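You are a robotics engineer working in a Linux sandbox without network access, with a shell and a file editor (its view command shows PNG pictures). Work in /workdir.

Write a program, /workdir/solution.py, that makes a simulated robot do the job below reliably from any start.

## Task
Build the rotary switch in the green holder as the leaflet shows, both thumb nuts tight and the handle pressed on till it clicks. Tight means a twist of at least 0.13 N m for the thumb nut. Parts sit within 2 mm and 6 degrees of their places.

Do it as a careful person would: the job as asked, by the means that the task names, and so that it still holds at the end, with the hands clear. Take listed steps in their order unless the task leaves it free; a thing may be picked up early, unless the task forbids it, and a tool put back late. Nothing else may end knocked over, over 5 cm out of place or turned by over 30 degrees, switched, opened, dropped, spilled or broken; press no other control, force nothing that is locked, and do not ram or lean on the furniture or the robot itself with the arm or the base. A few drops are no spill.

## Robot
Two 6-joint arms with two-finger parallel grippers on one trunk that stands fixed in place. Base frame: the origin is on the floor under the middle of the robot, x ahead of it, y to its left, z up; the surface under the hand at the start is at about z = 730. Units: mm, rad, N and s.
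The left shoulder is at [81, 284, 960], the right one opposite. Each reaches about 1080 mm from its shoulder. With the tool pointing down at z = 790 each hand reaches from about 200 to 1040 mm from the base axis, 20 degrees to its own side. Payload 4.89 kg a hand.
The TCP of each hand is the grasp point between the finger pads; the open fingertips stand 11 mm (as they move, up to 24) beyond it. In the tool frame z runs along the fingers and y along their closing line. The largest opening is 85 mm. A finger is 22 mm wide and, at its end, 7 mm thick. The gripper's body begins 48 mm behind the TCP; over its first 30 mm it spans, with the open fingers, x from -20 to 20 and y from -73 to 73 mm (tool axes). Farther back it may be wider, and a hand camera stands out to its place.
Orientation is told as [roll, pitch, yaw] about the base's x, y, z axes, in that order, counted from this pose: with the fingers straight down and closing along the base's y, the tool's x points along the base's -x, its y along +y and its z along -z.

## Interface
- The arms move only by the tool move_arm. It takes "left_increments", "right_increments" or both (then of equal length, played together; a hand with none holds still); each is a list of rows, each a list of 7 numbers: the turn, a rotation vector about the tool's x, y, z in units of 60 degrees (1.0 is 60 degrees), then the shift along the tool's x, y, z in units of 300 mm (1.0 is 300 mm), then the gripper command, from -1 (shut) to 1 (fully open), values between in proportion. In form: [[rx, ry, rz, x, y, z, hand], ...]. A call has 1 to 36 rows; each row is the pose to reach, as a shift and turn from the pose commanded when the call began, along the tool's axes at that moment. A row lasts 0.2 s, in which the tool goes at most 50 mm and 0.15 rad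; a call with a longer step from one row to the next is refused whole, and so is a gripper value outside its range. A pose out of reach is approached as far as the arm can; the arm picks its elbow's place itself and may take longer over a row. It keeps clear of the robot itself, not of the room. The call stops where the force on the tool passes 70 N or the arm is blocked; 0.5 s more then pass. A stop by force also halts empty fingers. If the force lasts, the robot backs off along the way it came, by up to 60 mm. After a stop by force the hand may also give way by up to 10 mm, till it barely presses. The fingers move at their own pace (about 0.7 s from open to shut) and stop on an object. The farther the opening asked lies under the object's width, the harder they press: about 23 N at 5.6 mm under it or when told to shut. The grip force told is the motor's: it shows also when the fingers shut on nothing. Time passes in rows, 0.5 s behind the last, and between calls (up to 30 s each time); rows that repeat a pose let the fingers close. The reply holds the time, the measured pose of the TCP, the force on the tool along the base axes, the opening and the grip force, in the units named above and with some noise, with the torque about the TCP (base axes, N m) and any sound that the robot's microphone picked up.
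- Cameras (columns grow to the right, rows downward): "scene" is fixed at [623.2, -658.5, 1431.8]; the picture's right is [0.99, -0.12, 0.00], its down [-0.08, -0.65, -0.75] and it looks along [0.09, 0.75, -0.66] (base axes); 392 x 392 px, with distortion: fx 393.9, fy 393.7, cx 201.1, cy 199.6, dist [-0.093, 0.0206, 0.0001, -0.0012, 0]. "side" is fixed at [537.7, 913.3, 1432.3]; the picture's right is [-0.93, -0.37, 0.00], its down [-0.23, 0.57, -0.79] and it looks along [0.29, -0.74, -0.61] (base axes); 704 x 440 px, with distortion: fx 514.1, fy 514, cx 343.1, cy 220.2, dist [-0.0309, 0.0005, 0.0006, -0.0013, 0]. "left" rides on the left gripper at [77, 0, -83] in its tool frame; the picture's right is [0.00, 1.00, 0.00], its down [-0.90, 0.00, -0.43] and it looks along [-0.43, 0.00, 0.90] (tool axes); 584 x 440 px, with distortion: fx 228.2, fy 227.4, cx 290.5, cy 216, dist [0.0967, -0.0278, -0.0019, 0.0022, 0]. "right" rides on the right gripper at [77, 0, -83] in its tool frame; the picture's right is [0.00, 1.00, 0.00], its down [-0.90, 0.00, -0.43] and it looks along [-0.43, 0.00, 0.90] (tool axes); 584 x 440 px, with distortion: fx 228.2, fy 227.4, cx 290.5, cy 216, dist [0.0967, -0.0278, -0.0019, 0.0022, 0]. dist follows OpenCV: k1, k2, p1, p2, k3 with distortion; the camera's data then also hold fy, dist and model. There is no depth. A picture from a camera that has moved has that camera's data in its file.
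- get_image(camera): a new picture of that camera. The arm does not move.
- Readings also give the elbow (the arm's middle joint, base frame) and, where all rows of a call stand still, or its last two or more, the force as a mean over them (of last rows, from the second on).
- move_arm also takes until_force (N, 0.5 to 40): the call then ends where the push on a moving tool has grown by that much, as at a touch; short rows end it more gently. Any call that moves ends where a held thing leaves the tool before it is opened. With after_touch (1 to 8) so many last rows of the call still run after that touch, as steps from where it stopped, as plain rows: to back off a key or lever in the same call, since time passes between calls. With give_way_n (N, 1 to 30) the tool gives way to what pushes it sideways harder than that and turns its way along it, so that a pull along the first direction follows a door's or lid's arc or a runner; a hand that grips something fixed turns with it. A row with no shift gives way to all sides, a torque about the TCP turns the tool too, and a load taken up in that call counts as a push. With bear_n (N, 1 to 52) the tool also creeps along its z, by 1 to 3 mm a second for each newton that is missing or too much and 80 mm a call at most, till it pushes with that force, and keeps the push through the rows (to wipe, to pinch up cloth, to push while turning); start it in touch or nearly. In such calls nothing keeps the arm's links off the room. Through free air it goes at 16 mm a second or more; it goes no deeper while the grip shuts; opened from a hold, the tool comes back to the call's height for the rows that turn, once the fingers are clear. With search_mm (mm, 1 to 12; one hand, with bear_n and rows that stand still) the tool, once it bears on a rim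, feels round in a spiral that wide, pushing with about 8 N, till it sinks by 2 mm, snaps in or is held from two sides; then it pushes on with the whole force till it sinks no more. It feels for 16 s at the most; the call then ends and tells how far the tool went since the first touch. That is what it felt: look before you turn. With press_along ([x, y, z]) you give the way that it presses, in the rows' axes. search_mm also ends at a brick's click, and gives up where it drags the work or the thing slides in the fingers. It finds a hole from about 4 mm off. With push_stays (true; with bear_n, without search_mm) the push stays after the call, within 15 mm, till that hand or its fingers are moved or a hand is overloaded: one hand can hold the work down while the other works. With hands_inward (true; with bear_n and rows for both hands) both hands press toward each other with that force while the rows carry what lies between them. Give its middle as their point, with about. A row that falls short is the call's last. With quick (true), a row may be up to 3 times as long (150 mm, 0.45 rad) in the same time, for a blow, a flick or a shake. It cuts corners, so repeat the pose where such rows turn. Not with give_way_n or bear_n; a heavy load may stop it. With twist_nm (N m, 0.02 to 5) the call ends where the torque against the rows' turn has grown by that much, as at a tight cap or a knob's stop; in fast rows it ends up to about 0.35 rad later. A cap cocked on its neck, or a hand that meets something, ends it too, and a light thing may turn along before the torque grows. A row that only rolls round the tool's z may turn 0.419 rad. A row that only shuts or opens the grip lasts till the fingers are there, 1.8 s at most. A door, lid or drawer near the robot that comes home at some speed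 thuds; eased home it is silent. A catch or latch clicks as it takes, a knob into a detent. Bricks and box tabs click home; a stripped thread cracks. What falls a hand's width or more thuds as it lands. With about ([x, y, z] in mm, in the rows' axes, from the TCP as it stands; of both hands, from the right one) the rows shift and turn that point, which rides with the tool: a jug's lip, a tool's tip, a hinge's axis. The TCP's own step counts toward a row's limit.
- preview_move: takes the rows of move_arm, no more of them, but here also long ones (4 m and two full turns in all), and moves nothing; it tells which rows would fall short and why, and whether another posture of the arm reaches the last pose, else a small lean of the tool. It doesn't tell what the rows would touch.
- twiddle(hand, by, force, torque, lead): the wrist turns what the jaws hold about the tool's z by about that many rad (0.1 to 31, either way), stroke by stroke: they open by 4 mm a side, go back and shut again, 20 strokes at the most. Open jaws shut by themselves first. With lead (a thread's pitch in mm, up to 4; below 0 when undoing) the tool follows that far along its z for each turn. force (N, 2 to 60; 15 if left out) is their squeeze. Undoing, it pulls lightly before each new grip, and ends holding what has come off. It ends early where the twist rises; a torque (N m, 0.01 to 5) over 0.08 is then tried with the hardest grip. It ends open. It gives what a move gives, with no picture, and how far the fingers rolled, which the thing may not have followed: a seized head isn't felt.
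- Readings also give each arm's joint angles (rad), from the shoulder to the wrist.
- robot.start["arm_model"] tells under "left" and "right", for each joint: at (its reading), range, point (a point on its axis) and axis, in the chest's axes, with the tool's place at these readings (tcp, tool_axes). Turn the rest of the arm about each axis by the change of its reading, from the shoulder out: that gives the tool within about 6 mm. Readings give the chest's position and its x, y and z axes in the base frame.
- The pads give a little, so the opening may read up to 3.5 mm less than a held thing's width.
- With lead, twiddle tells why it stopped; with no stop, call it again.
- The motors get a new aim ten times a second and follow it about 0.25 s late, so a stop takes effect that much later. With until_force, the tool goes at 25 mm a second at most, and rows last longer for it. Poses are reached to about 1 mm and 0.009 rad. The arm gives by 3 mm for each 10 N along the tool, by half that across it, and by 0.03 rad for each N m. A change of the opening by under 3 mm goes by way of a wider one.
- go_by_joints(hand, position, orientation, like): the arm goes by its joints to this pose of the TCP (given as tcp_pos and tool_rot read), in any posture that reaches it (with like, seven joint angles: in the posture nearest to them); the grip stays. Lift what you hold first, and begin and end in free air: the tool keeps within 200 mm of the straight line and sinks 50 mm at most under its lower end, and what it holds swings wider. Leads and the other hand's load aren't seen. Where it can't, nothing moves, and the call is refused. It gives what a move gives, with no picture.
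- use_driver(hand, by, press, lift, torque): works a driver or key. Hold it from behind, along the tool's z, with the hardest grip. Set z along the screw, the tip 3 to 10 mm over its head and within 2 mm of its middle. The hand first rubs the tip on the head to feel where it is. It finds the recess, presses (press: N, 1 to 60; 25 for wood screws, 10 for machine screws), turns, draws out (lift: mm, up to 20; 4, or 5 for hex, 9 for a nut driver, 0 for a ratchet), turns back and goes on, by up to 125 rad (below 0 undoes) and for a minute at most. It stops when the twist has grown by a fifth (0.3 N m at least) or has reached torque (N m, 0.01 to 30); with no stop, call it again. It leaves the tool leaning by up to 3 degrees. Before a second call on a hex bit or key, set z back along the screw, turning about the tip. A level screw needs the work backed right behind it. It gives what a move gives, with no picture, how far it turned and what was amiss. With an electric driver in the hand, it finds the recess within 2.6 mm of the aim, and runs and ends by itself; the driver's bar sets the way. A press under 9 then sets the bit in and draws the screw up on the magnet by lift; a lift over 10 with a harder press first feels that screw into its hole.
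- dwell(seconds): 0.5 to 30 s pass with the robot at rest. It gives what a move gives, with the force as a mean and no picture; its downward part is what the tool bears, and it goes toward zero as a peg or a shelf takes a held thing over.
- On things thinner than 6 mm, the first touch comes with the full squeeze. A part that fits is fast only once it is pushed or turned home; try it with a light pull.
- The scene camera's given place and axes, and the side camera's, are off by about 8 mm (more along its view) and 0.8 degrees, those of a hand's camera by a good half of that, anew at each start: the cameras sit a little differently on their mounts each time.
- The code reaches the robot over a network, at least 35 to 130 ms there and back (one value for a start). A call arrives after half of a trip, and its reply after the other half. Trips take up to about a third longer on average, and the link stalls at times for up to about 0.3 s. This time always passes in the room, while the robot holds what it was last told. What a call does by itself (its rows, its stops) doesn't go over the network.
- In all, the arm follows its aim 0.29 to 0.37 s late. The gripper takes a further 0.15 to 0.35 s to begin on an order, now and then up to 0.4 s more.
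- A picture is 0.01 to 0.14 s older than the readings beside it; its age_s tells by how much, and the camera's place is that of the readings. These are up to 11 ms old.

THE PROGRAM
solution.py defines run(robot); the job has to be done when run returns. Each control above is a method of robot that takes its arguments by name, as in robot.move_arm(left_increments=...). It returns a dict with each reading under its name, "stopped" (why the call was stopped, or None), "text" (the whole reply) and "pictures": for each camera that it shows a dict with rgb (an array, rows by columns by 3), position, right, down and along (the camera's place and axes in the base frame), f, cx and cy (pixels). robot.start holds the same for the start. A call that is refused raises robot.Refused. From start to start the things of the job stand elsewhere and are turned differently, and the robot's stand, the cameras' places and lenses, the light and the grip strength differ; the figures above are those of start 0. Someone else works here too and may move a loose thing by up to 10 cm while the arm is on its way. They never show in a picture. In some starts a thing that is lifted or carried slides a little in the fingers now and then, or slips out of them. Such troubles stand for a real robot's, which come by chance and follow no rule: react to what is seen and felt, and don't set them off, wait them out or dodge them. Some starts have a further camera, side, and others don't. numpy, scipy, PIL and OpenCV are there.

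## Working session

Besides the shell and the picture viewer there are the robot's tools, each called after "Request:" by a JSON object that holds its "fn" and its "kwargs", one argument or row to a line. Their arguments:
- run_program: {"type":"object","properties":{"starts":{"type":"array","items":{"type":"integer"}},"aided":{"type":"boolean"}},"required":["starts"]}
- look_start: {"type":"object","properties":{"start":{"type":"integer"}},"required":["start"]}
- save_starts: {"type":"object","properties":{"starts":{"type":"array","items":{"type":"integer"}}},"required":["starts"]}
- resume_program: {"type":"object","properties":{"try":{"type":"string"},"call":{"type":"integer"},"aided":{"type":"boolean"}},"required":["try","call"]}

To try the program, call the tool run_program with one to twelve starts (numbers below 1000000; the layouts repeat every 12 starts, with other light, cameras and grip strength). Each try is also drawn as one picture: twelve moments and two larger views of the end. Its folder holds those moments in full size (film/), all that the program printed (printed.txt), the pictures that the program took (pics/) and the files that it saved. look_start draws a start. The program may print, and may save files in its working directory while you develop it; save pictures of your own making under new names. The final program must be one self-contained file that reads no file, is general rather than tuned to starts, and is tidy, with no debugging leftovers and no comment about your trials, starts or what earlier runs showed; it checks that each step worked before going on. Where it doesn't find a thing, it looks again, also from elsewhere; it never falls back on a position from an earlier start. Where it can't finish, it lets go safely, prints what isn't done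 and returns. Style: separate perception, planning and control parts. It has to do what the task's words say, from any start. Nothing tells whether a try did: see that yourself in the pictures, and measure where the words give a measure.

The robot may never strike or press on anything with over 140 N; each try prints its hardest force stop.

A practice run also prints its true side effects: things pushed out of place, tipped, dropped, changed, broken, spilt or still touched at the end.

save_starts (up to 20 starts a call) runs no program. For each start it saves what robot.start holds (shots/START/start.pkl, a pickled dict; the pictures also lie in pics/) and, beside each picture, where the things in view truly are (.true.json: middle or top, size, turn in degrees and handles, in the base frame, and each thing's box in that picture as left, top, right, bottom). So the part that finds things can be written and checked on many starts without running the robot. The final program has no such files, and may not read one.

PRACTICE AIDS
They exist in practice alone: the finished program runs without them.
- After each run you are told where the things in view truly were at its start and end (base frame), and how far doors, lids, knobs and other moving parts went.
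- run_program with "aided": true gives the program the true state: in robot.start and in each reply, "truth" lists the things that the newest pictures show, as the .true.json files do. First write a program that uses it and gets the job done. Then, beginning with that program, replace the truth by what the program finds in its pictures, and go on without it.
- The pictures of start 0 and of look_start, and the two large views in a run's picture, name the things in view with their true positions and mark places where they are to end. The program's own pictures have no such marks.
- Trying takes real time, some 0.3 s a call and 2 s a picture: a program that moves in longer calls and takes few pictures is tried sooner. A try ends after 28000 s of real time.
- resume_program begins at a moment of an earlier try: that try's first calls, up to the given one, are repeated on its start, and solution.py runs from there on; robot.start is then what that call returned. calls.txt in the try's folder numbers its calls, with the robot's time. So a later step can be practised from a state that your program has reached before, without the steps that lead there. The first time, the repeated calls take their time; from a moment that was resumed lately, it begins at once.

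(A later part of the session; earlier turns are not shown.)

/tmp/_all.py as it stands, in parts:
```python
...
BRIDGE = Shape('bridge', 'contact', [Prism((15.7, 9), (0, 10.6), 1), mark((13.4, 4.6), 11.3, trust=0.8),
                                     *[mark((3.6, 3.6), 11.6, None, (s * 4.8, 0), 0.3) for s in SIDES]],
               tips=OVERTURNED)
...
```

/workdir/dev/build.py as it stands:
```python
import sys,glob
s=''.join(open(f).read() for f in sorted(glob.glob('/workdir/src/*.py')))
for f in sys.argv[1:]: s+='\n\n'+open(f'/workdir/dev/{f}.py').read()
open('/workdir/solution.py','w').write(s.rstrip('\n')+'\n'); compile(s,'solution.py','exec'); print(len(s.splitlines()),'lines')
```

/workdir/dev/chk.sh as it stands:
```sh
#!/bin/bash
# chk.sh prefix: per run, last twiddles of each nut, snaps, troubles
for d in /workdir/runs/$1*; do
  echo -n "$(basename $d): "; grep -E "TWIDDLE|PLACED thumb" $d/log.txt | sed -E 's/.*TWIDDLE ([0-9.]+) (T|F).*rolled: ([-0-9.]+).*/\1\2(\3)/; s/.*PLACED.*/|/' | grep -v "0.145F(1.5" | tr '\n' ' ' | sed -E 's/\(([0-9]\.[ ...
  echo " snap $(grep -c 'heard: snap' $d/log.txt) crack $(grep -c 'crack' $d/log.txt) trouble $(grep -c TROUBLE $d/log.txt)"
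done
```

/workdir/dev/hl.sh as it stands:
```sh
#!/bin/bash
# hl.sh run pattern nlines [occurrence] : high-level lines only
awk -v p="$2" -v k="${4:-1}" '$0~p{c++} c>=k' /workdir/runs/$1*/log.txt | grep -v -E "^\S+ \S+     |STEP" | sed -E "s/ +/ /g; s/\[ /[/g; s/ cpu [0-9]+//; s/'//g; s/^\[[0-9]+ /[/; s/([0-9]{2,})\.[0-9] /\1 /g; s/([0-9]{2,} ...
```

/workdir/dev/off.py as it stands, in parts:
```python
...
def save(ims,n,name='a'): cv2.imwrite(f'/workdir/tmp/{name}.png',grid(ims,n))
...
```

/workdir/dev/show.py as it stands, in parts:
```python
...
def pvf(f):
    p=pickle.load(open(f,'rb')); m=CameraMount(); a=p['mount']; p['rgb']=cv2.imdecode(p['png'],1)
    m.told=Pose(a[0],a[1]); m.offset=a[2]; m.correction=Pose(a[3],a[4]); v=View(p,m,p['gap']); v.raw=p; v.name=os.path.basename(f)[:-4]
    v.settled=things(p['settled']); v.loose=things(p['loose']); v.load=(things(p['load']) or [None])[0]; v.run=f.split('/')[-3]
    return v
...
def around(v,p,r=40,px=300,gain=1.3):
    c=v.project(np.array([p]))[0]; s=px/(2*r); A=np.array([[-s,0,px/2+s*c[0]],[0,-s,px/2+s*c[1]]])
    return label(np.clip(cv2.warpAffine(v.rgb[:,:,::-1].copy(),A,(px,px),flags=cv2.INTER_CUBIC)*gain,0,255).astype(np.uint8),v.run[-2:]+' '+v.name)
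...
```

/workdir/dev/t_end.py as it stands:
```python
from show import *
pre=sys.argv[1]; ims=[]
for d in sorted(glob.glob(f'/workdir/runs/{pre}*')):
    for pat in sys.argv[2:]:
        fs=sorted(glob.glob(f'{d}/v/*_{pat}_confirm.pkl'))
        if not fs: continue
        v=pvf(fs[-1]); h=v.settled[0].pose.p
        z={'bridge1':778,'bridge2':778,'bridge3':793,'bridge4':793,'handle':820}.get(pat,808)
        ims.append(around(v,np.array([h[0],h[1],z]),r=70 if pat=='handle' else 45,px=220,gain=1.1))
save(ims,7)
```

View /workdir/tmp/a.png

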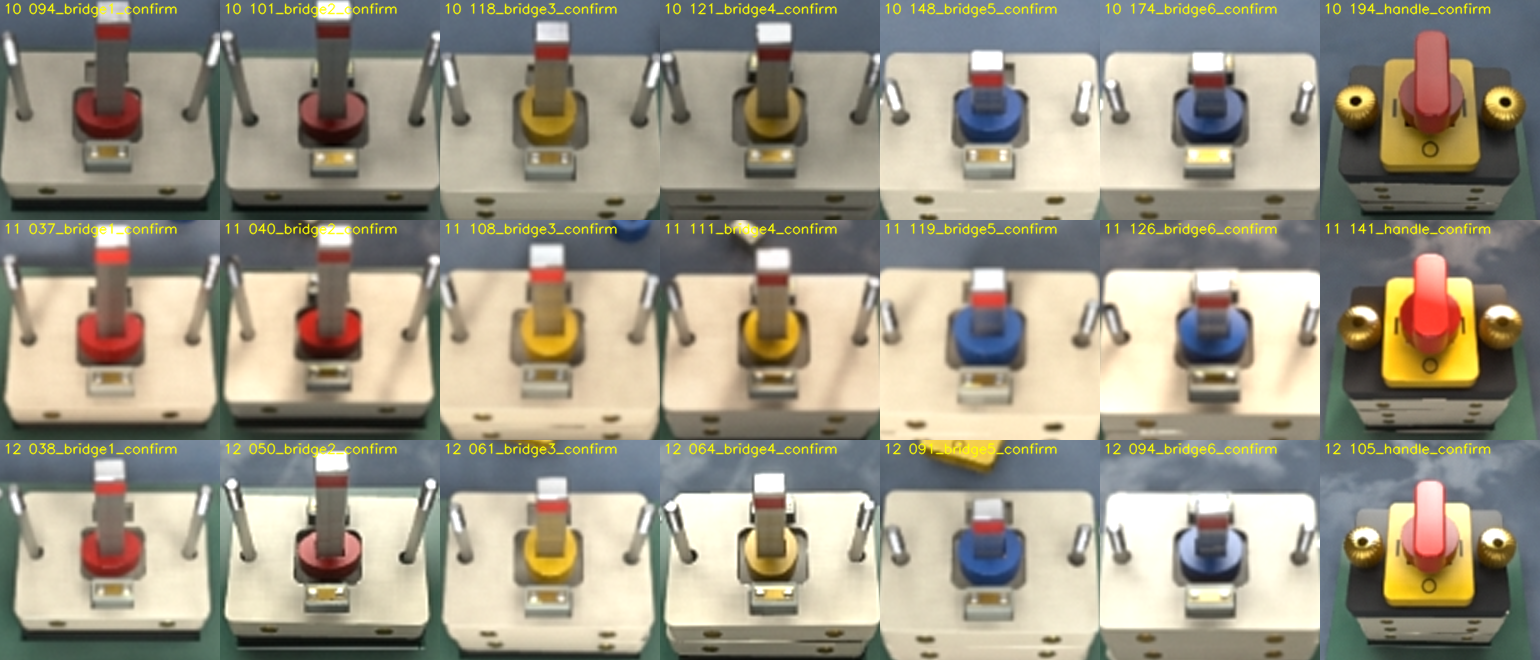

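Request:
{"fn": "run_program", "kwargs": {
  "starts": [13008,13009,13010,13011,13012,13013,13014,13015,13016,13017,13018,13019]
}}

```text
start 13008: the program ran to its end; ended at 1534 s after 601 calls; force stops 0; side effects: none; picture: runs/032_start13008/film.png
truly, at the start (base frame, mm): rear plate middle [935.0, 50.0, 771.0], turned 5.0 degrees; flat spindle middle [955.0, -30.0, 778.0], turned -90.0 degrees; contact deck middle [708.0, 185.0, 737.0], turned 130.0 degrees; red cam middle [969.0, 144.0, 735.0], turned 146.0 degrees; contact bridge middle [766.0, 355.0, 735.0], turned 19.0 degrees; contact bridge middle [891.0, -202.0, 735.0], turned -154.0 degrees; contact deck middle [830.0, 462.0, 737.0], turned 13.0 degrees; yellow cam middle [689.0, 9.0, 735.0], turned -154.0 degrees; contact bridge middle [699.0, -164.0, 735.0], turned -95.0 degrees; contact bridge middle [985.0, -131.0, 735.0], turned 76.0 degrees; contact deck middle [882.0, 282.0, 737.0], turned -133.0 degrees; blue cam middle [833.0, -7.0, 735.0], turned -33.0 degrees; contact bridge middle [754.0, -15.0, 735.0], turned 95.0 degrees; contact bridge middle [641.0, -97.0, 735.0], turned 67.0 degrees; front plate middle [976.0, 531.0, 738.0], turned -42.0 degrees; marking plate middle [582.0, 276.0, 734.0], turned -152.0 degrees
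truly, at the end (base frame, mm): rear plate middle [840.0, 105.0, 781.0], turned -90.0 degrees; flat spindle middle [840.0, 105.0, 789.0], turned -90.0 degrees; contact deck middle [840.0, 104.0, 780.0], turned 90.0 degrees; red cam middle [840.0, 105.0, 774.0], turned -89.0 degrees; contact bridge middle [860.0, 106.0, 774.0], turned -89.0 degrees; contact bridge middle [822.0, 105.0, 789.0], turned -90.0 degrees; contact deck middle [840.0, 105.0, 795.0], turned -89.0 degrees; yellow cam middle [840.0, 105.0, 789.0], turned -90.0 degrees; contact bridge middle [859.0, 104.0, 789.0], turned 90.0 degrees; contact bridge middle [821.0, 105.0, 804.0], turned -89.0 degrees; contact deck middle [841.0, 105.0, 765.0], turned 90.0 degrees; blue cam middle [840.0, 105.0, 804.0], turned -90.0 degrees; contact bridge middle [822.0, 105.0, 774.0], turned 90.0 degrees; contact bridge middle [859.0, 106.0, 804.0], turned -89.0 degrees; front plate middle [840.0, 105.0, 811.0], turned -89.0 degrees; marking plate middle [840.0, 106.0, 818.0], turned 90.0 degrees
The switch is built.

start 13009: the program ran to its end; ended at 1661 s after 637 calls; force stops 0; side effects: none; picture: runs/032_start13009/film.png
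truly, at the start (base frame, mm): rear plate middle [757.0, 225.0, 771.0], turned 14.0 degrees; flat spindle middle [905.0, -80.0, 778.0], turned -90.0 degrees; contact deck middle [623.0, 342.0, 737.0], turned -94.0 degrees; red cam middle [743.0, -198.0, 735.0], turned 49.0 degrees; contact bridge middle [701.0, -63.0, 735.0], turned -177.0 degrees; contact bridge middle [753.0, -311.0, 735.0], turned 129.0 degrees; contact deck middle [725.0, 413.0, 737.0], turned -145.0 degrees; yellow cam middle [598.0, -95.0, 735.0], turned 2.0 degrees; contact bridge middle [657.0, 25.0, 735.0], turned -159.0 degrees; contact bridge middle [818.0, -196.0, 735.0], turned -47.0 degrees; contact deck middle [889.0, 379.0, 737.0], turned -171.0 degrees; blue cam middle [883.0, -30.0, 735.0], turned 18.0 degrees; contact bridge middle [729.0, -147.0, 735.0], turned 74.0 degrees; contact bridge middle [897.0, -218.0, 735.0], turned 160.0 degrees; front plate middle [888.0, 172.0, 738.0], turned 91.0 degrees; marking plate middle [820.0, -79.0, 734.0], turned 82.0 degrees
truly, at the end (base frame, mm): rear plate middle [790.0, 55.0, 781.0], turned -91.0 degrees; flat spindle middle [790.0, 55.0, 789.0], turned -91.0 degrees; contact deck middle [790.0, 55.0, 795.0], turned 90.0 degrees; red cam middle [790.0, 55.0, 774.0], turned 89.0 degrees; contact bridge middle [810.0, 55.0, 774.0], turned 89.0 degrees; contact bridge middle [771.0, 55.0, 804.0], turned 90.0 degrees; contact deck middle [790.0, 55.0, 780.0], turned 89.0 degrees; yellow cam middle [790.0, 55.0, 789.0], turned 89.0 degrees; contact bridge middle [809.0, 54.0, 804.0], turned 90.0 degrees; contact bridge middle [809.0, 55.0, 789.0], turned 89.0 degrees; contact deck middle [791.0, 55.0, 765.0], turned 89.0 degrees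; blue cam middle [790.0, 55.0, 804.0], turned -91.0 degrees; contact bridge middle [772.0, 56.0, 789.0], turned 89.0 degrees; contact bridge middle [772.0, 55.0, 774.0], turned -91.0 degrees; front plate middle [791.0, 55.0, 811.0], turned 89.0 degrees; marking plate middle [790.0, 55.0, 818.0], turned 90.0 degrees
The switch is built.

start 13010: the program ran to its end; ended at 1540 s after 583 calls; force stops 0; side effects: none; picture: runs/032_start13010/film.png
truly, at the start (base frame, mm): rear plate middle [706.0, 354.0, 771.0], turned 150.0 degrees; flat spindle middle [755.0, -80.0, 778.0], turned -90.0 degrees; contact deck middle [573.0, 352.0, 737.0], turned 46.0 degrees; red cam middle [670.0, 199.0, 735.0], turned 89.0 degrees; contact bridge middle [563.0, -116.0, 735.0], turned -67.0 degrees; contact bridge middle [349.0, -163.0, 735.0], turned -50.0 degrees; contact deck middle [755.0, 41.0, 737.0], turned 13.0 degrees; yellow cam middle [583.0, -354.0, 735.0], turned 126.0 degrees; contact bridge middle [866.0, -223.0, 735.0], turned 52.0 degrees; contact bridge middle [595.0, -100.0, 735.0], turned 151.0 degrees; contact deck middle [831.0, 441.0, 737.0], turned 80.0 degrees; blue cam middle [537.0, -190.0, 735.0], turned 43.0 degrees; contact bridge middle [384.0, -251.0, 735.0], turned 59.0 degrees; contact bridge middle [537.0, -35.0, 735.0], turned -147.0 degrees; front plate middle [743.0, 202.0, 738.0], turned 161.0 degrees; marking plate middle [540.0, 67.0, 734.0], turned -75.0 degrees
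truly, at the end (base frame, mm): rear plate middle [640.0, 55.0, 781.0], turned 90.0 degrees; flat spindle middle [640.0, 55.0, 789.0], turned -90.0 degrees; contact deck middle [640.0, 55.0, 765.0], turned -91.0 degrees; red cam middle [640.0, 55.0, 774.0], turned 90.0 degrees; contact bridge middle [659.0, 55.0, 789.0], turned 90.0 degrees; contact bridge middle [620.0, 55.0, 804.0], turned 90.0 degrees; contact deck middle [640.0, 55.0, 780.0], turned -91.0 degrees; yellow cam middle [640.0, 55.0, 789.0], turned 90.0 degrees; contact bridge middle [621.0, 55.0, 789.0], turned -90.0 degrees; contact bridge middle [621.0, 56.0, 774.0], turned -91.0 degrees; contact deck middle [640.0, 55.0, 795.0], turned -90.0 degrees; blue cam middle [640.0, 55.0, 804.0], turned -90.0 degrees; contact bridge middle [659.0, 55.0, 804.0], turned 90.0 degrees; contact bridge middle [659.0, 55.0, 774.0], turned 89.0 degrees; front plate middle [640.0, 55.0, 811.0], turned 89.0 degrees; marking plate middle [640.0, 55.0, 818.0], turned 90.0 degrees
The switch is built.

start 13011: the program ran to its end; ended at 1577 s after 650 calls; force stops 0; side effects: none; picture: runs/032_start13011/film.png
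truly, at the start (base frame, mm): rear plate middle [598.0, 310.0, 771.0], turned -65.0 degrees; flat spindle middle [905.0, 20.0, 778.0], turned -90.0 degrees; contact deck middle [902.0, 517.0, 737.0], turned -168.0 degrees; red cam middle [928.0, 234.0, 735.0], turned 139.0 degrees; contact bridge middle [811.0, -46.0, 735.0], turned -156.0 degrees; contact bridge middle [893.0, 140.0, 735.0], turned 20.0 degrees; contact deck middle [656.0, 134.0, 737.0], turned 142.0 degrees; yellow cam middle [882.0, -80.0, 735.0], turned 107.0 degrees; contact bridge middle [740.0, -153.0, 735.0], turned 158.0 degrees; contact bridge middle [601.0, 45.0, 735.0], turned 45.0 degrees; contact deck middle [756.0, 338.0, 737.0], turned 31.0 degrees; blue cam middle [976.0, -170.0, 735.0], turned -38.0 degrees; contact bridge middle [760.0, 62.0, 735.0], turned 98.0 degrees; contact bridge middle [858.0, 279.0, 735.0], turned -105.0 degrees; front plate middle [893.0, 349.0, 738.0], turned -160.0 degrees; marking plate middle [877.0, 90.0, 734.0], turned 105.0 degrees
truly, at the end (base frame, mm): rear plate middle [790.0, 155.0, 781.0], turned -90.0 degrees; flat spindle middle [790.0, 154.0, 789.0], turned -90.0 degrees; contact deck middle [790.0, 154.0, 780.0], turned 90.0 degrees; red cam middle [790.0, 154.0, 774.0], turned 90.0 degrees; contact bridge middle [771.0, 154.0, 789.0], turned -90.0 degrees; contact bridge middle [810.0, 155.0, 774.0], turned -90.0 degrees; contact deck middle [791.0, 155.0, 795.0], turned 91.0 degrees; yellow cam middle [791.0, 155.0, 789.0], turned -90.0 degrees; contact bridge middle [810.0, 156.0, 804.0], turned -89.0 degrees; contact bridge middle [772.0, 155.0, 804.0], turned 91.0 degrees; contact deck middle [791.0, 155.0, 765.0], turned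 -90.0 degrees; contact bridge middle [809.0, 155.0, 789.0], turned -90.0 degrees; contact bridge middle [772.0, 155.0, 774.0], turned -90.0 degrees; front plate middle [790.0, 155.0, 811.0], turned 91.0 degrees; marking plate middle [791.0, 155.0, 818.0], turned -90.0 degrees; thumb nut middle [790.0, 124.0, 820.0], turned -149.0 degrees
The switch is built.

start 13012: the program ran to its end; ended at 1447 s after 628 calls; force stops 0; side effects: none; picture: runs/032_start13012/film.png
truly, at the start (base frame, mm): rear plate middle [609.0, 206.0, 771.0], turned -39.0 degrees; flat spindle middle [905.0, -180.0, 778.0], turned -90.0 degrees; contact deck middle [905.0, -22.0, 737.0], turned 42.0 degrees; red cam middle [975.0, -314.0, 735.0], turned 9.0 degrees; contact bridge middle [795.0, -199.0, 735.0], turned -15.0 degrees; contact bridge middle [838.0, -273.0, 735.0], turned 57.0 degrees; contact deck middle [756.0, 257.0, 737.0], turned 163.0 degrees; yellow cam middle [1045.0, -316.0, 735.0], turned -145.0 degrees; contact bridge middle [853.0, -147.0, 735.0], turned 84.0 degrees; contact bridge middle [683.0, -19.0, 735.0], turned -58.0 degrees; contact deck middle [875.0, 302.0, 737.0], turned -63.0 degrees; blue cam middle [899.0, 53.0, 735.0], turned 108.0 degrees; contact bridge middle [836.0, 76.0, 735.0], turned 85.0 degrees; contact bridge middle [789.0, -268.0, 735.0], turned 94.0 degrees; front plate middle [673.0, 92.0, 738.0], turned -117.0 degrees; marking plate middle [846.0, 156.0, 734.0], turned -72.0 degrees
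truly, at the end (base frame, mm): rear plate middle [790.0, -45.0, 781.0], turned 90.0 degrees; flat spindle middle [790.0, -45.0, 789.0], turned -90.0 degrees; contact deck middle [790.0, -46.0, 780.0], turned 90.0 degrees; red cam middle [790.0, -45.0, 774.0], turned 90.0 degrees; contact bridge middle [772.0, -46.0, 789.0], turned -90.0 degrees; contact bridge middle [809.0, -44.0, 774.0], turned -90.0 degrees; contact deck middle [790.0, -45.0, 795.0], turned 89.0 degrees; yellow cam middle [790.0, -45.0, 789.0], turned -90.0 degrees; contact bridge middle [772.0, -44.0, 804.0], turned -91.0 degrees; contact bridge middle [771.0, -44.0, 774.0], turned -90.0 degrees; contact deck middle [790.0, -45.0, 765.0], turned -90.0 degrees; blue cam middle [790.0, -45.0, 804.0], turned 90.0 degrees; contact bridge middle [809.0, -46.0, 789.0], turned -90.0 degrees; contact bridge middle [809.0, -45.0, 804.0], turned -91.0 degrees; front plate middle [790.0, -46.0, 811.0], turned -90.0 degrees; marking plate middle [790.0, -45.0, 818.0], turned -90.0 degrees
The switch is built.

start 13013: the program ran to its end; ended at 1391 s after 594 calls; force stops 0; side effects: none; picture: runs/032_start13013/film.png
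truly, at the start (base frame, mm): rear plate middle [636.0, -32.0, 771.0], turned -46.0 degrees; flat spindle middle [855.0, -130.0, 778.0], turned -90.0 degrees; contact deck middle [620.0, 97.0, 737.0], turned 4.0 degrees; red cam middle [858.0, -67.0, 735.0], turned 66.0 degrees; contact bridge middle [722.0, -317.0, 735.0], turned -166.0 degrees; contact bridge middle [708.0, -427.0, 735.0], turned 100.0 degrees; contact deck middle [805.0, 187.0, 737.0], turned 67.0 degrees; yellow cam middle [748.0, -150.0, 735.0], turned 18.0 degrees; contact bridge middle [726.0, -240.0, 735.0], turned 71.0 degrees; contact bridge middle [506.0, -214.0, 735.0], turned -103.0 degrees; contact deck middle [858.0, 356.0, 737.0], turned -148.0 degrees; blue cam middle [848.0, 34.0, 735.0], turned 77.0 degrees; contact bridge middle [656.0, -161.0, 735.0], turned 26.0 degrees; contact bridge middle [682.0, -126.0, 735.0], turned 167.0 degrees; front plate middle [580.0, 378.0, 738.0], turned -79.0 degrees; marking plate middle [624.0, 247.0, 734.0], turned -28.0 degrees
truly, at the end (base frame, mm): rear plate middle [740.0, 5.0, 781.0], turned 90.0 degrees; flat spindle middle [740.0, 5.0, 789.0], turned -90.0 degrees; contact deck middle [741.0, 5.0, 795.0], turned 90.0 degrees; red cam middle [740.0, 5.0, 774.0], turned 90.0 degrees; contact bridge middle [722.0, 5.0, 774.0], turned -89.0 degrees; contact bridge middle [760.0, 6.0, 804.0], turned -90.0 degrees; contact deck middle [741.0, 5.0, 780.0], turned -90.0 degrees; yellow cam middle [740.0, 5.0, 789.0], turned 90.0 degrees; contact bridge middle [722.0, 5.0, 789.0], turned 90.0 degrees; contact deck middle [741.0, 5.0, 765.0], turned 90.0 degrees; blue cam middle [740.0, 5.0, 804.0], turned 90.0 degrees; contact bridge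 middle [760.0, 6.0, 789.0], turned -90.0 degrees; contact bridge middle [760.0, 5.0, 774.0], turned -90.0 degrees; front plate middle [740.0, 5.0, 811.0], turned -91.0 degrees; marking plate middle [740.0, 5.0, 818.0], turned 90.0 degrees; thumb nut middle [740.0, 36.0, 820.0], turned 97.0 degrees
The switch is built.

start 13014: the program ran to its end; ended at 1645 s after 643 calls; force stops 0; side effects: none; picture: runs/032_start13014/film.png
truly, at the start (base frame, mm): rear plate middle [613.0, -81.0, 771.0], turned 60.0 degrees; flat spindle middle [755.0, -80.0, 778.0], turned -90.0 degrees; contact deck middle [491.0, 236.0, 737.0], turned 12.0 degrees; red cam middle [543.0, -32.0, 735.0], turned -179.0 degrees; contact bridge middle [712.0, 153.0, 735.0], turned 75.0 degrees; contact bridge middle [706.0, 183.0, 735.0], turned 8.0 degrees; contact deck middle [606.0, 332.0, 737.0], turned -80.0 degrees; yellow cam middle [378.0, -48.0, 735.0], turned 61.0 degrees; contact bridge middle [905.0, -179.0, 735.0], turned -95.0 degrees; contact bridge middle [780.0, 17.0, 735.0], turned 36.0 degrees; contact deck middle [751.0, 398.0, 737.0], turned -10.0 degrees; blue cam middle [611.0, 184.0, 735.0], turned -7.0 degrees; contact bridge middle [736.0, -142.0, 735.0], turned -171.0 degrees; contact bridge middle [800.0, -181.0, 735.0], turned -64.0 degrees; front plate middle [428.0, 136.0, 738.0], turned 30.0 degrees; marking plate middle [719.0, 261.0, 734.0], turned 92.0 degrees
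truly, at the end (base frame, mm): rear plate middle [640.0, 55.0, 781.0], turned 90.0 degrees; flat spindle middle [640.0, 55.0, 789.0], turned -90.0 degrees; contact deck middle [640.0, 55.0, 795.0], turned -90.0 degrees; red cam middle [640.0, 55.0, 774.0], turned 90.0 degrees; contact bridge middle [659.0, 55.0, 789.0], turned -90.0 degrees; contact bridge middle [659.0, 54.0, 774.0], turned -90.0 degrees; contact deck middle [641.0, 54.0, 765.0], turned -90.0 degrees; yellow cam middle [640.0, 55.0, 789.0], turned 90.0 degrees; contact bridge middle [621.0, 55.0, 804.0], turned -90.0 degrees; contact bridge middle [621.0, 55.0, 789.0], turned 89.0 degrees; contact deck middle [641.0, 55.0, 780.0], turned 90.0 degrees; blue cam middle [640.0, 55.0, 804.0], turned -90.0 degrees; contact bridge middle [621.0, 54.0, 774.0], turned -90.0 degrees; contact bridge middle [658.0, 55.0, 804.0], turned 90.0 degrees; front plate middle [640.0, 55.0, 811.0], turned 89.0 degrees; marking plate middle [640.0, 55.0, 818.0], turned 90.0 degrees
deck 2: the deck left the fingers
The switch is built.

start 13015: the program ran to its end; ended at 1732 s after 699 calls; force stops 0; side effects: none; picture: runs/032_start13015/film.png
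truly, at the start (base frame, mm): rear plate middle [670.0, 134.0, 771.0], turned -41.0 degrees; flat spindle middle [905.0, -130.0, 778.0], turned -90.0 degrees; contact deck middle [593.0, 270.0, 737.0], turned -60.0 degrees; red cam middle [653.0, -15.0, 735.0], turned -4.0 degrees; contact bridge middle [808.0, -113.0, 735.0], turned -157.0 degrees; contact bridge middle [707.0, -59.0, 735.0], turned 165.0 degrees; contact deck middle [821.0, 269.0, 737.0], turned -53.0 degrees; yellow cam middle [783.0, -374.0, 735.0], turned -95.0 degrees; contact bridge middle [675.0, -168.0, 735.0], turned 12.0 degrees; contact bridge middle [858.0, -80.0, 735.0], turned 46.0 degrees; contact deck middle [1048.0, 318.0, 737.0], turned 43.0 degrees; blue cam middle [690.0, 44.0, 735.0], turned 144.0 degrees; contact bridge middle [814.0, -153.0, 735.0], turned -48.0 degrees; contact bridge middle [880.0, 17.0, 735.0], turned 46.0 degrees; front plate middle [777.0, 160.0, 738.0], turned 84.0 degrees; marking plate middle [933.0, 239.0, 734.0], turned -101.0 degrees
truly, at the end (base frame, mm): rear plate middle [790.0, 4.0, 781.0], turned 90.0 degrees; flat spindle middle [791.0, 5.0, 789.0], turned -90.0 degrees; contact deck middle [790.0, 4.0, 780.0], turned -89.0 degrees; contact bridge middle [771.0, 5.0, 774.0], turned 90.0 degrees; contact bridge middle [772.0, 4.0, 789.0], turned 91.0 degrees; contact deck middle [790.0, 5.0, 765.0], turned -90.0 degrees; yellow cam middle [790.0, 5.0, 789.0], turned -90.0 degrees; contact bridge middle [809.0, 5.0, 789.0], turned -89.0 degrees; contact bridge middle [809.0, 5.0, 804.0], turned 91.0 degrees; contact deck middle [790.0, 4.0, 795.0], turned 91.0 degrees; blue cam middle [790.0, 5.0, 804.0], turned 90.0 degrees; contact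 bridge middle [809.0, 5.0, 774.0], turned 91.0 degrees; contact bridge middle [772.0, 4.0, 804.0], turned 91.0 degrees; front plate middle [790.0, 5.0, 811.0], turned 90.0 degrees; marking plate middle [790.0, 5.0, 818.0], turned 90.0 degrees; thumb nut middle [790.0, -27.0, 820.0], turned 115.0 degrees
yellow cam: the yellow cam left the fingers
thumb nut 1: the thumb nut left the fingers
The switch is built.

start 13016: the program ran to its end; ended at 1943 s after 792 calls; force stops 0; side effects: none; picture: runs/032_start13016/film.png
truly, at the start (base frame, mm): rear plate middle [700.0, 106.0, 771.0], turned -131.0 degrees; flat spindle middle [955.0, -130.0, 778.0], turned -90.0 degrees; contact deck middle [796.0, 331.0, 737.0], turned 141.0 degrees; red cam middle [739.0, -90.0, 735.0], turned 88.0 degrees; contact bridge middle [855.0, 256.0, 735.0], turned 95.0 degrees; contact bridge middle [977.0, -236.0, 735.0], turned 141.0 degrees; contact deck middle [619.0, 313.0, 737.0], turned 110.0 degrees; yellow cam middle [758.0, -296.0, 735.0], turned 43.0 degrees; contact bridge middle [677.0, -119.0, 735.0], turned 64.0 degrees; contact bridge middle [929.0, -286.0, 735.0], turned 29.0 degrees; contact deck middle [946.0, 231.0, 737.0], turned -31.0 degrees; blue cam middle [754.0, -242.0, 735.0], turned 37.0 degrees; contact bridge middle [851.0, -159.0, 735.0], turned 39.0 degrees; contact bridge middle [929.0, -355.0, 735.0], turned 100.0 degrees; front plate middle [965.0, -19.0, 738.0], turned 11.0 degrees; marking plate middle [720.0, -5.0, 734.0], turned 71.0 degrees
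truly, at the end (base frame, mm): rear plate middle [840.0, 5.0, 781.0], turned -90.0 degrees; flat spindle middle [840.0, 5.0, 789.0], turned -90.0 degrees; contact deck middle [840.0, 6.0, 780.0], turned 91.0 degrees; red cam middle [840.0, 5.0, 774.0], turned 90.0 degrees; contact bridge middle [859.0, 6.0, 789.0], turned -89.0 degrees; contact bridge middle [821.0, 5.0, 774.0], turned 90.0 degrees; contact deck middle [840.0, 6.0, 795.0], turned 89.0 degrees; yellow cam middle [840.0, 5.0, 789.0], turned 90.0 degrees; contact bridge middle [822.0, 6.0, 804.0], turned 89.0 degrees; contact bridge middle [821.0, 6.0, 789.0], turned -89.0 degrees; contact deck middle [840.0, 5.0, 765.0], turned -90.0 degrees; blue cam middle [840.0, 5.0, 804.0], turned 90.0 degrees; contact bridge middle [859.0, 5.0, 774.0], turned -90.0 degrees; contact bridge middle [859.0, 6.0, 804.0], turned -90.0 degrees; front plate middle [840.0, 5.0, 811.0], turned 91.0 degrees; marking plate middle [840.0, 6.0, 818.0], turned 91.0 degrees
bridge 4: the bridge left the fingers
thumb nut 1: the thumb nut left the fingers
thumb nut 1: the right hand cannot settle on its place
The switch is built.

start 13017: the program ran to its end; ended at 1439 s after 558 calls; force stops 0; side effects: none; picture: runs/032_start13017/film.png
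truly, at the start (base frame, mm): rear plate middle [686.0, 266.0, 771.0], turned -165.0 degrees; flat spindle middle [905.0, -30.0, 778.0], turned -90.0 degrees; contact deck middle [565.0, 349.0, 737.0], turned 92.0 degrees; red cam middle [666.0, 175.0, 735.0], turned 147.0 degrees; contact bridge middle [687.0, 3.0, 735.0], turned 47.0 degrees; contact bridge middle [891.0, 48.0, 735.0], turned -74.0 degrees; contact deck middle [767.0, 413.0, 737.0], turned -5.0 degrees; yellow cam middle [660.0, 97.0, 735.0], turned 68.0 degrees; contact bridge middle [753.0, 8.0, 735.0], turned 64.0 degrees; contact bridge middle [905.0, 108.0, 735.0], turned 160.0 degrees; contact deck middle [920.0, 450.0, 737.0], turned 160.0 degrees; blue cam middle [820.0, 207.0, 735.0], turned -66.0 degrees; contact bridge middle [918.0, -244.0, 735.0], turned 38.0 degrees; contact bridge middle [808.0, -31.0, 735.0], turned -86.0 degrees; front plate middle [843.0, 295.0, 738.0], turned -53.0 degrees; marking plate middle [598.0, 35.0, 734.0], turned -28.0 degrees
truly, at the end (base frame, mm): rear plate middle [790.0, 105.0, 781.0], turned 89.0 degrees; flat spindle middle [790.0, 105.0, 789.0], turned -91.0 degrees; contact deck middle [791.0, 104.0, 765.0], turned -91.0 degrees; red cam middle [790.0, 105.0, 774.0], turned 89.0 degrees; contact bridge middle [809.0, 104.0, 804.0], turned -91.0 degrees; contact bridge middle [772.0, 104.0, 774.0], turned -90.0 degrees; contact deck middle [790.0, 104.0, 795.0], turned -91.0 degrees; yellow cam middle [790.0, 105.0, 789.0], turned 89.0 degrees; contact bridge middle [810.0, 104.0, 774.0], turned 90.0 degrees; contact bridge middle [772.0, 104.0, 789.0], turned 90.0 degrees; contact deck middle [791.0, 104.0, 780.0], turned 90.0 degrees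; blue cam middle [790.0, 105.0, 804.0], turned -91.0 degrees; contact bridge middle [772.0, 105.0, 804.0], turned 89.0 degrees; contact bridge middle [809.0, 104.0, 789.0], turned 90.0 degrees; front plate middle [790.0, 105.0, 811.0], turned -91.0 degrees; marking plate middle [790.0, 105.0, 818.0], turned -90.0 degrees
rear plate: the rear plate left the fingers
The switch is built.

start 13018: the program ran to its end; ended at 1451 s after 555 calls; force stops 0; side effects: none; picture: runs/032_start13018/film.png
truly, at the start (base frame, mm): rear plate middle [681.0, 119.0, 771.0], turned 95.0 degrees; flat spindle middle [955.0, -180.0, 778.0], turned -90.0 degrees; contact deck middle [728.0, -17.0, 737.0], turned -95.0 degrees; red cam middle [670.0, -121.0, 735.0], turned 67.0 degrees; contact bridge middle [699.0, -306.0, 735.0], turned 59.0 degrees; contact bridge middle [600.0, -148.0, 735.0], turned 2.0 degrees; contact deck middle [868.0, 117.0, 737.0], turned -135.0 degrees; yellow cam middle [940.0, -118.0, 735.0], turned 151.0 degrees; contact bridge middle [955.0, -273.0, 735.0], turned 53.0 degrees; contact bridge middle [985.0, -122.0, 735.0], turned 40.0 degrees; contact deck middle [828.0, 308.0, 737.0], turned -129.0 degrees; blue cam middle [865.0, -177.0, 735.0], turned -15.0 degrees; contact bridge middle [843.0, -430.0, 735.0], turned 177.0 degrees; contact bridge middle [866.0, -278.0, 735.0], turned -118.0 degrees; front plate middle [968.0, 79.0, 738.0], turned -78.0 degrees; marking plate middle [719.0, 210.0, 734.0], turned 37.0 degrees
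truly, at the end (base frame, mm): rear plate middle [840.0, -45.0, 781.0], turned 90.0 degrees; flat spindle middle [841.0, -45.0, 789.0], turned -90.0 degrees; contact deck middle [841.0, -46.0, 795.0], turned -90.0 degrees; red cam middle [840.0, -45.0, 774.0], turned 90.0 degrees; contact bridge middle [859.0, -46.0, 804.0], turned -90.0 degrees; contact bridge middle [859.0, -46.0, 789.0], turned 90.0 degrees; contact deck middle [840.0, -45.0, 780.0], turned 90.0 degrees; yellow cam middle [840.0, -45.0, 789.0], turned 90.0 degrees; contact bridge middle [860.0, -46.0, 774.0], turned 89.0 degrees; contact bridge middle [822.0, -46.0, 804.0], turned 90.0 degrees; contact deck middle [841.0, -46.0, 765.0], turned 89.0 degrees; blue cam middle [840.0, -45.0, 804.0], turned 90.0 degrees; front plate middle [840.0, -45.0, 811.0], turned 90.0 degrees; marking plate middle [840.0, -45.0, 818.0], turned 90.0 degrees; thumb nut middle [840.0, -76.0, 820.0], turned -113.0 degrees; thumb nut middle [840.0, -14.0, 820.0], turned -41.0 degrees
The switch is built.

start 13019: the program ran to its end; ended at 1864 s after 697 calls; force stops 0; side effects: none; picture: runs/032_start13019/film.png
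truly, at the start (base frame, mm): rear plate middle [620.0, 74.0, 771.0], turned 92.0 degrees; flat spindle middle [905.0, -130.0, 778.0], turned -90.0 degrees; contact deck middle [619.0, 270.0, 737.0], turned -19.0 degrees; red cam middle [908.0, -195.0, 735.0], turned -133.0 degrees; contact bridge middle [687.0, -258.0, 735.0], turned 86.0 degrees; contact bridge middle [917.0, -332.0, 735.0], turned 126.0 degrees; contact deck middle [755.0, 185.0, 737.0], turned 57.0 degrees; yellow cam middle [779.0, -425.0, 735.0], turned 93.0 degrees; contact bridge middle [756.0, -206.0, 735.0], turned -177.0 degrees; contact bridge middle [824.0, -100.0, 735.0], turned 65.0 degrees; contact deck middle [972.0, 306.0, 737.0], turned -101.0 degrees; blue cam middle [647.0, -237.0, 735.0], turned -17.0 degrees; contact bridge middle [699.0, -60.0, 735.0], turned 167.0 degrees; contact bridge middle [873.0, -27.0, 735.0], turned -112.0 degrees; front plate middle [909.0, 95.0, 738.0], turned -68.0 degrees; marking plate middle [915.0, 210.0, 734.0], turned 123.0 degrees
truly, at the end (base frame, mm): rear plate middle [790.0, 5.0, 781.0], turned 90.0 degrees; flat spindle middle [790.0, 5.0, 789.0], turned -90.0 degrees; contact deck middle [790.0, 5.0, 780.0], turned 90.0 degrees; red cam middle [790.0, 5.0, 774.0], turned -90.0 degrees; contact bridge middle [809.0, 5.0, 789.0], turned -90.0 degrees; contact bridge middle [808.0, 6.0, 804.0], turned -89.0 degrees; contact deck middle [791.0, 5.0, 765.0], turned -90.0 degrees; yellow cam middle [790.0, 5.0, 789.0], turned 90.0 degrees; contact bridge middle [771.0, 4.0, 774.0], turned 90.0 degrees; contact bridge middle [771.0, 5.0, 789.0], turned -90.0 degrees; contact deck middle [789.0, 6.0, 795.0], turned 91.0 degrees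; blue cam middle [790.0, 5.0, 804.0], turned 90.0 degrees; contact bridge middle [809.0, 5.0, 774.0], turned -90.0 degrees; contact bridge middle [770.0, 5.0, 804.0], turned -89.0 degrees; front plate middle [790.0, 6.0, 811.0], turned -90.0 degrees; marking plate middle [790.0, 6.0, 818.0], turned 90.0 degrees
bridge 3: the bridge left the fingers
bridge 6: the bridge left the fingers
The switch is built.
```

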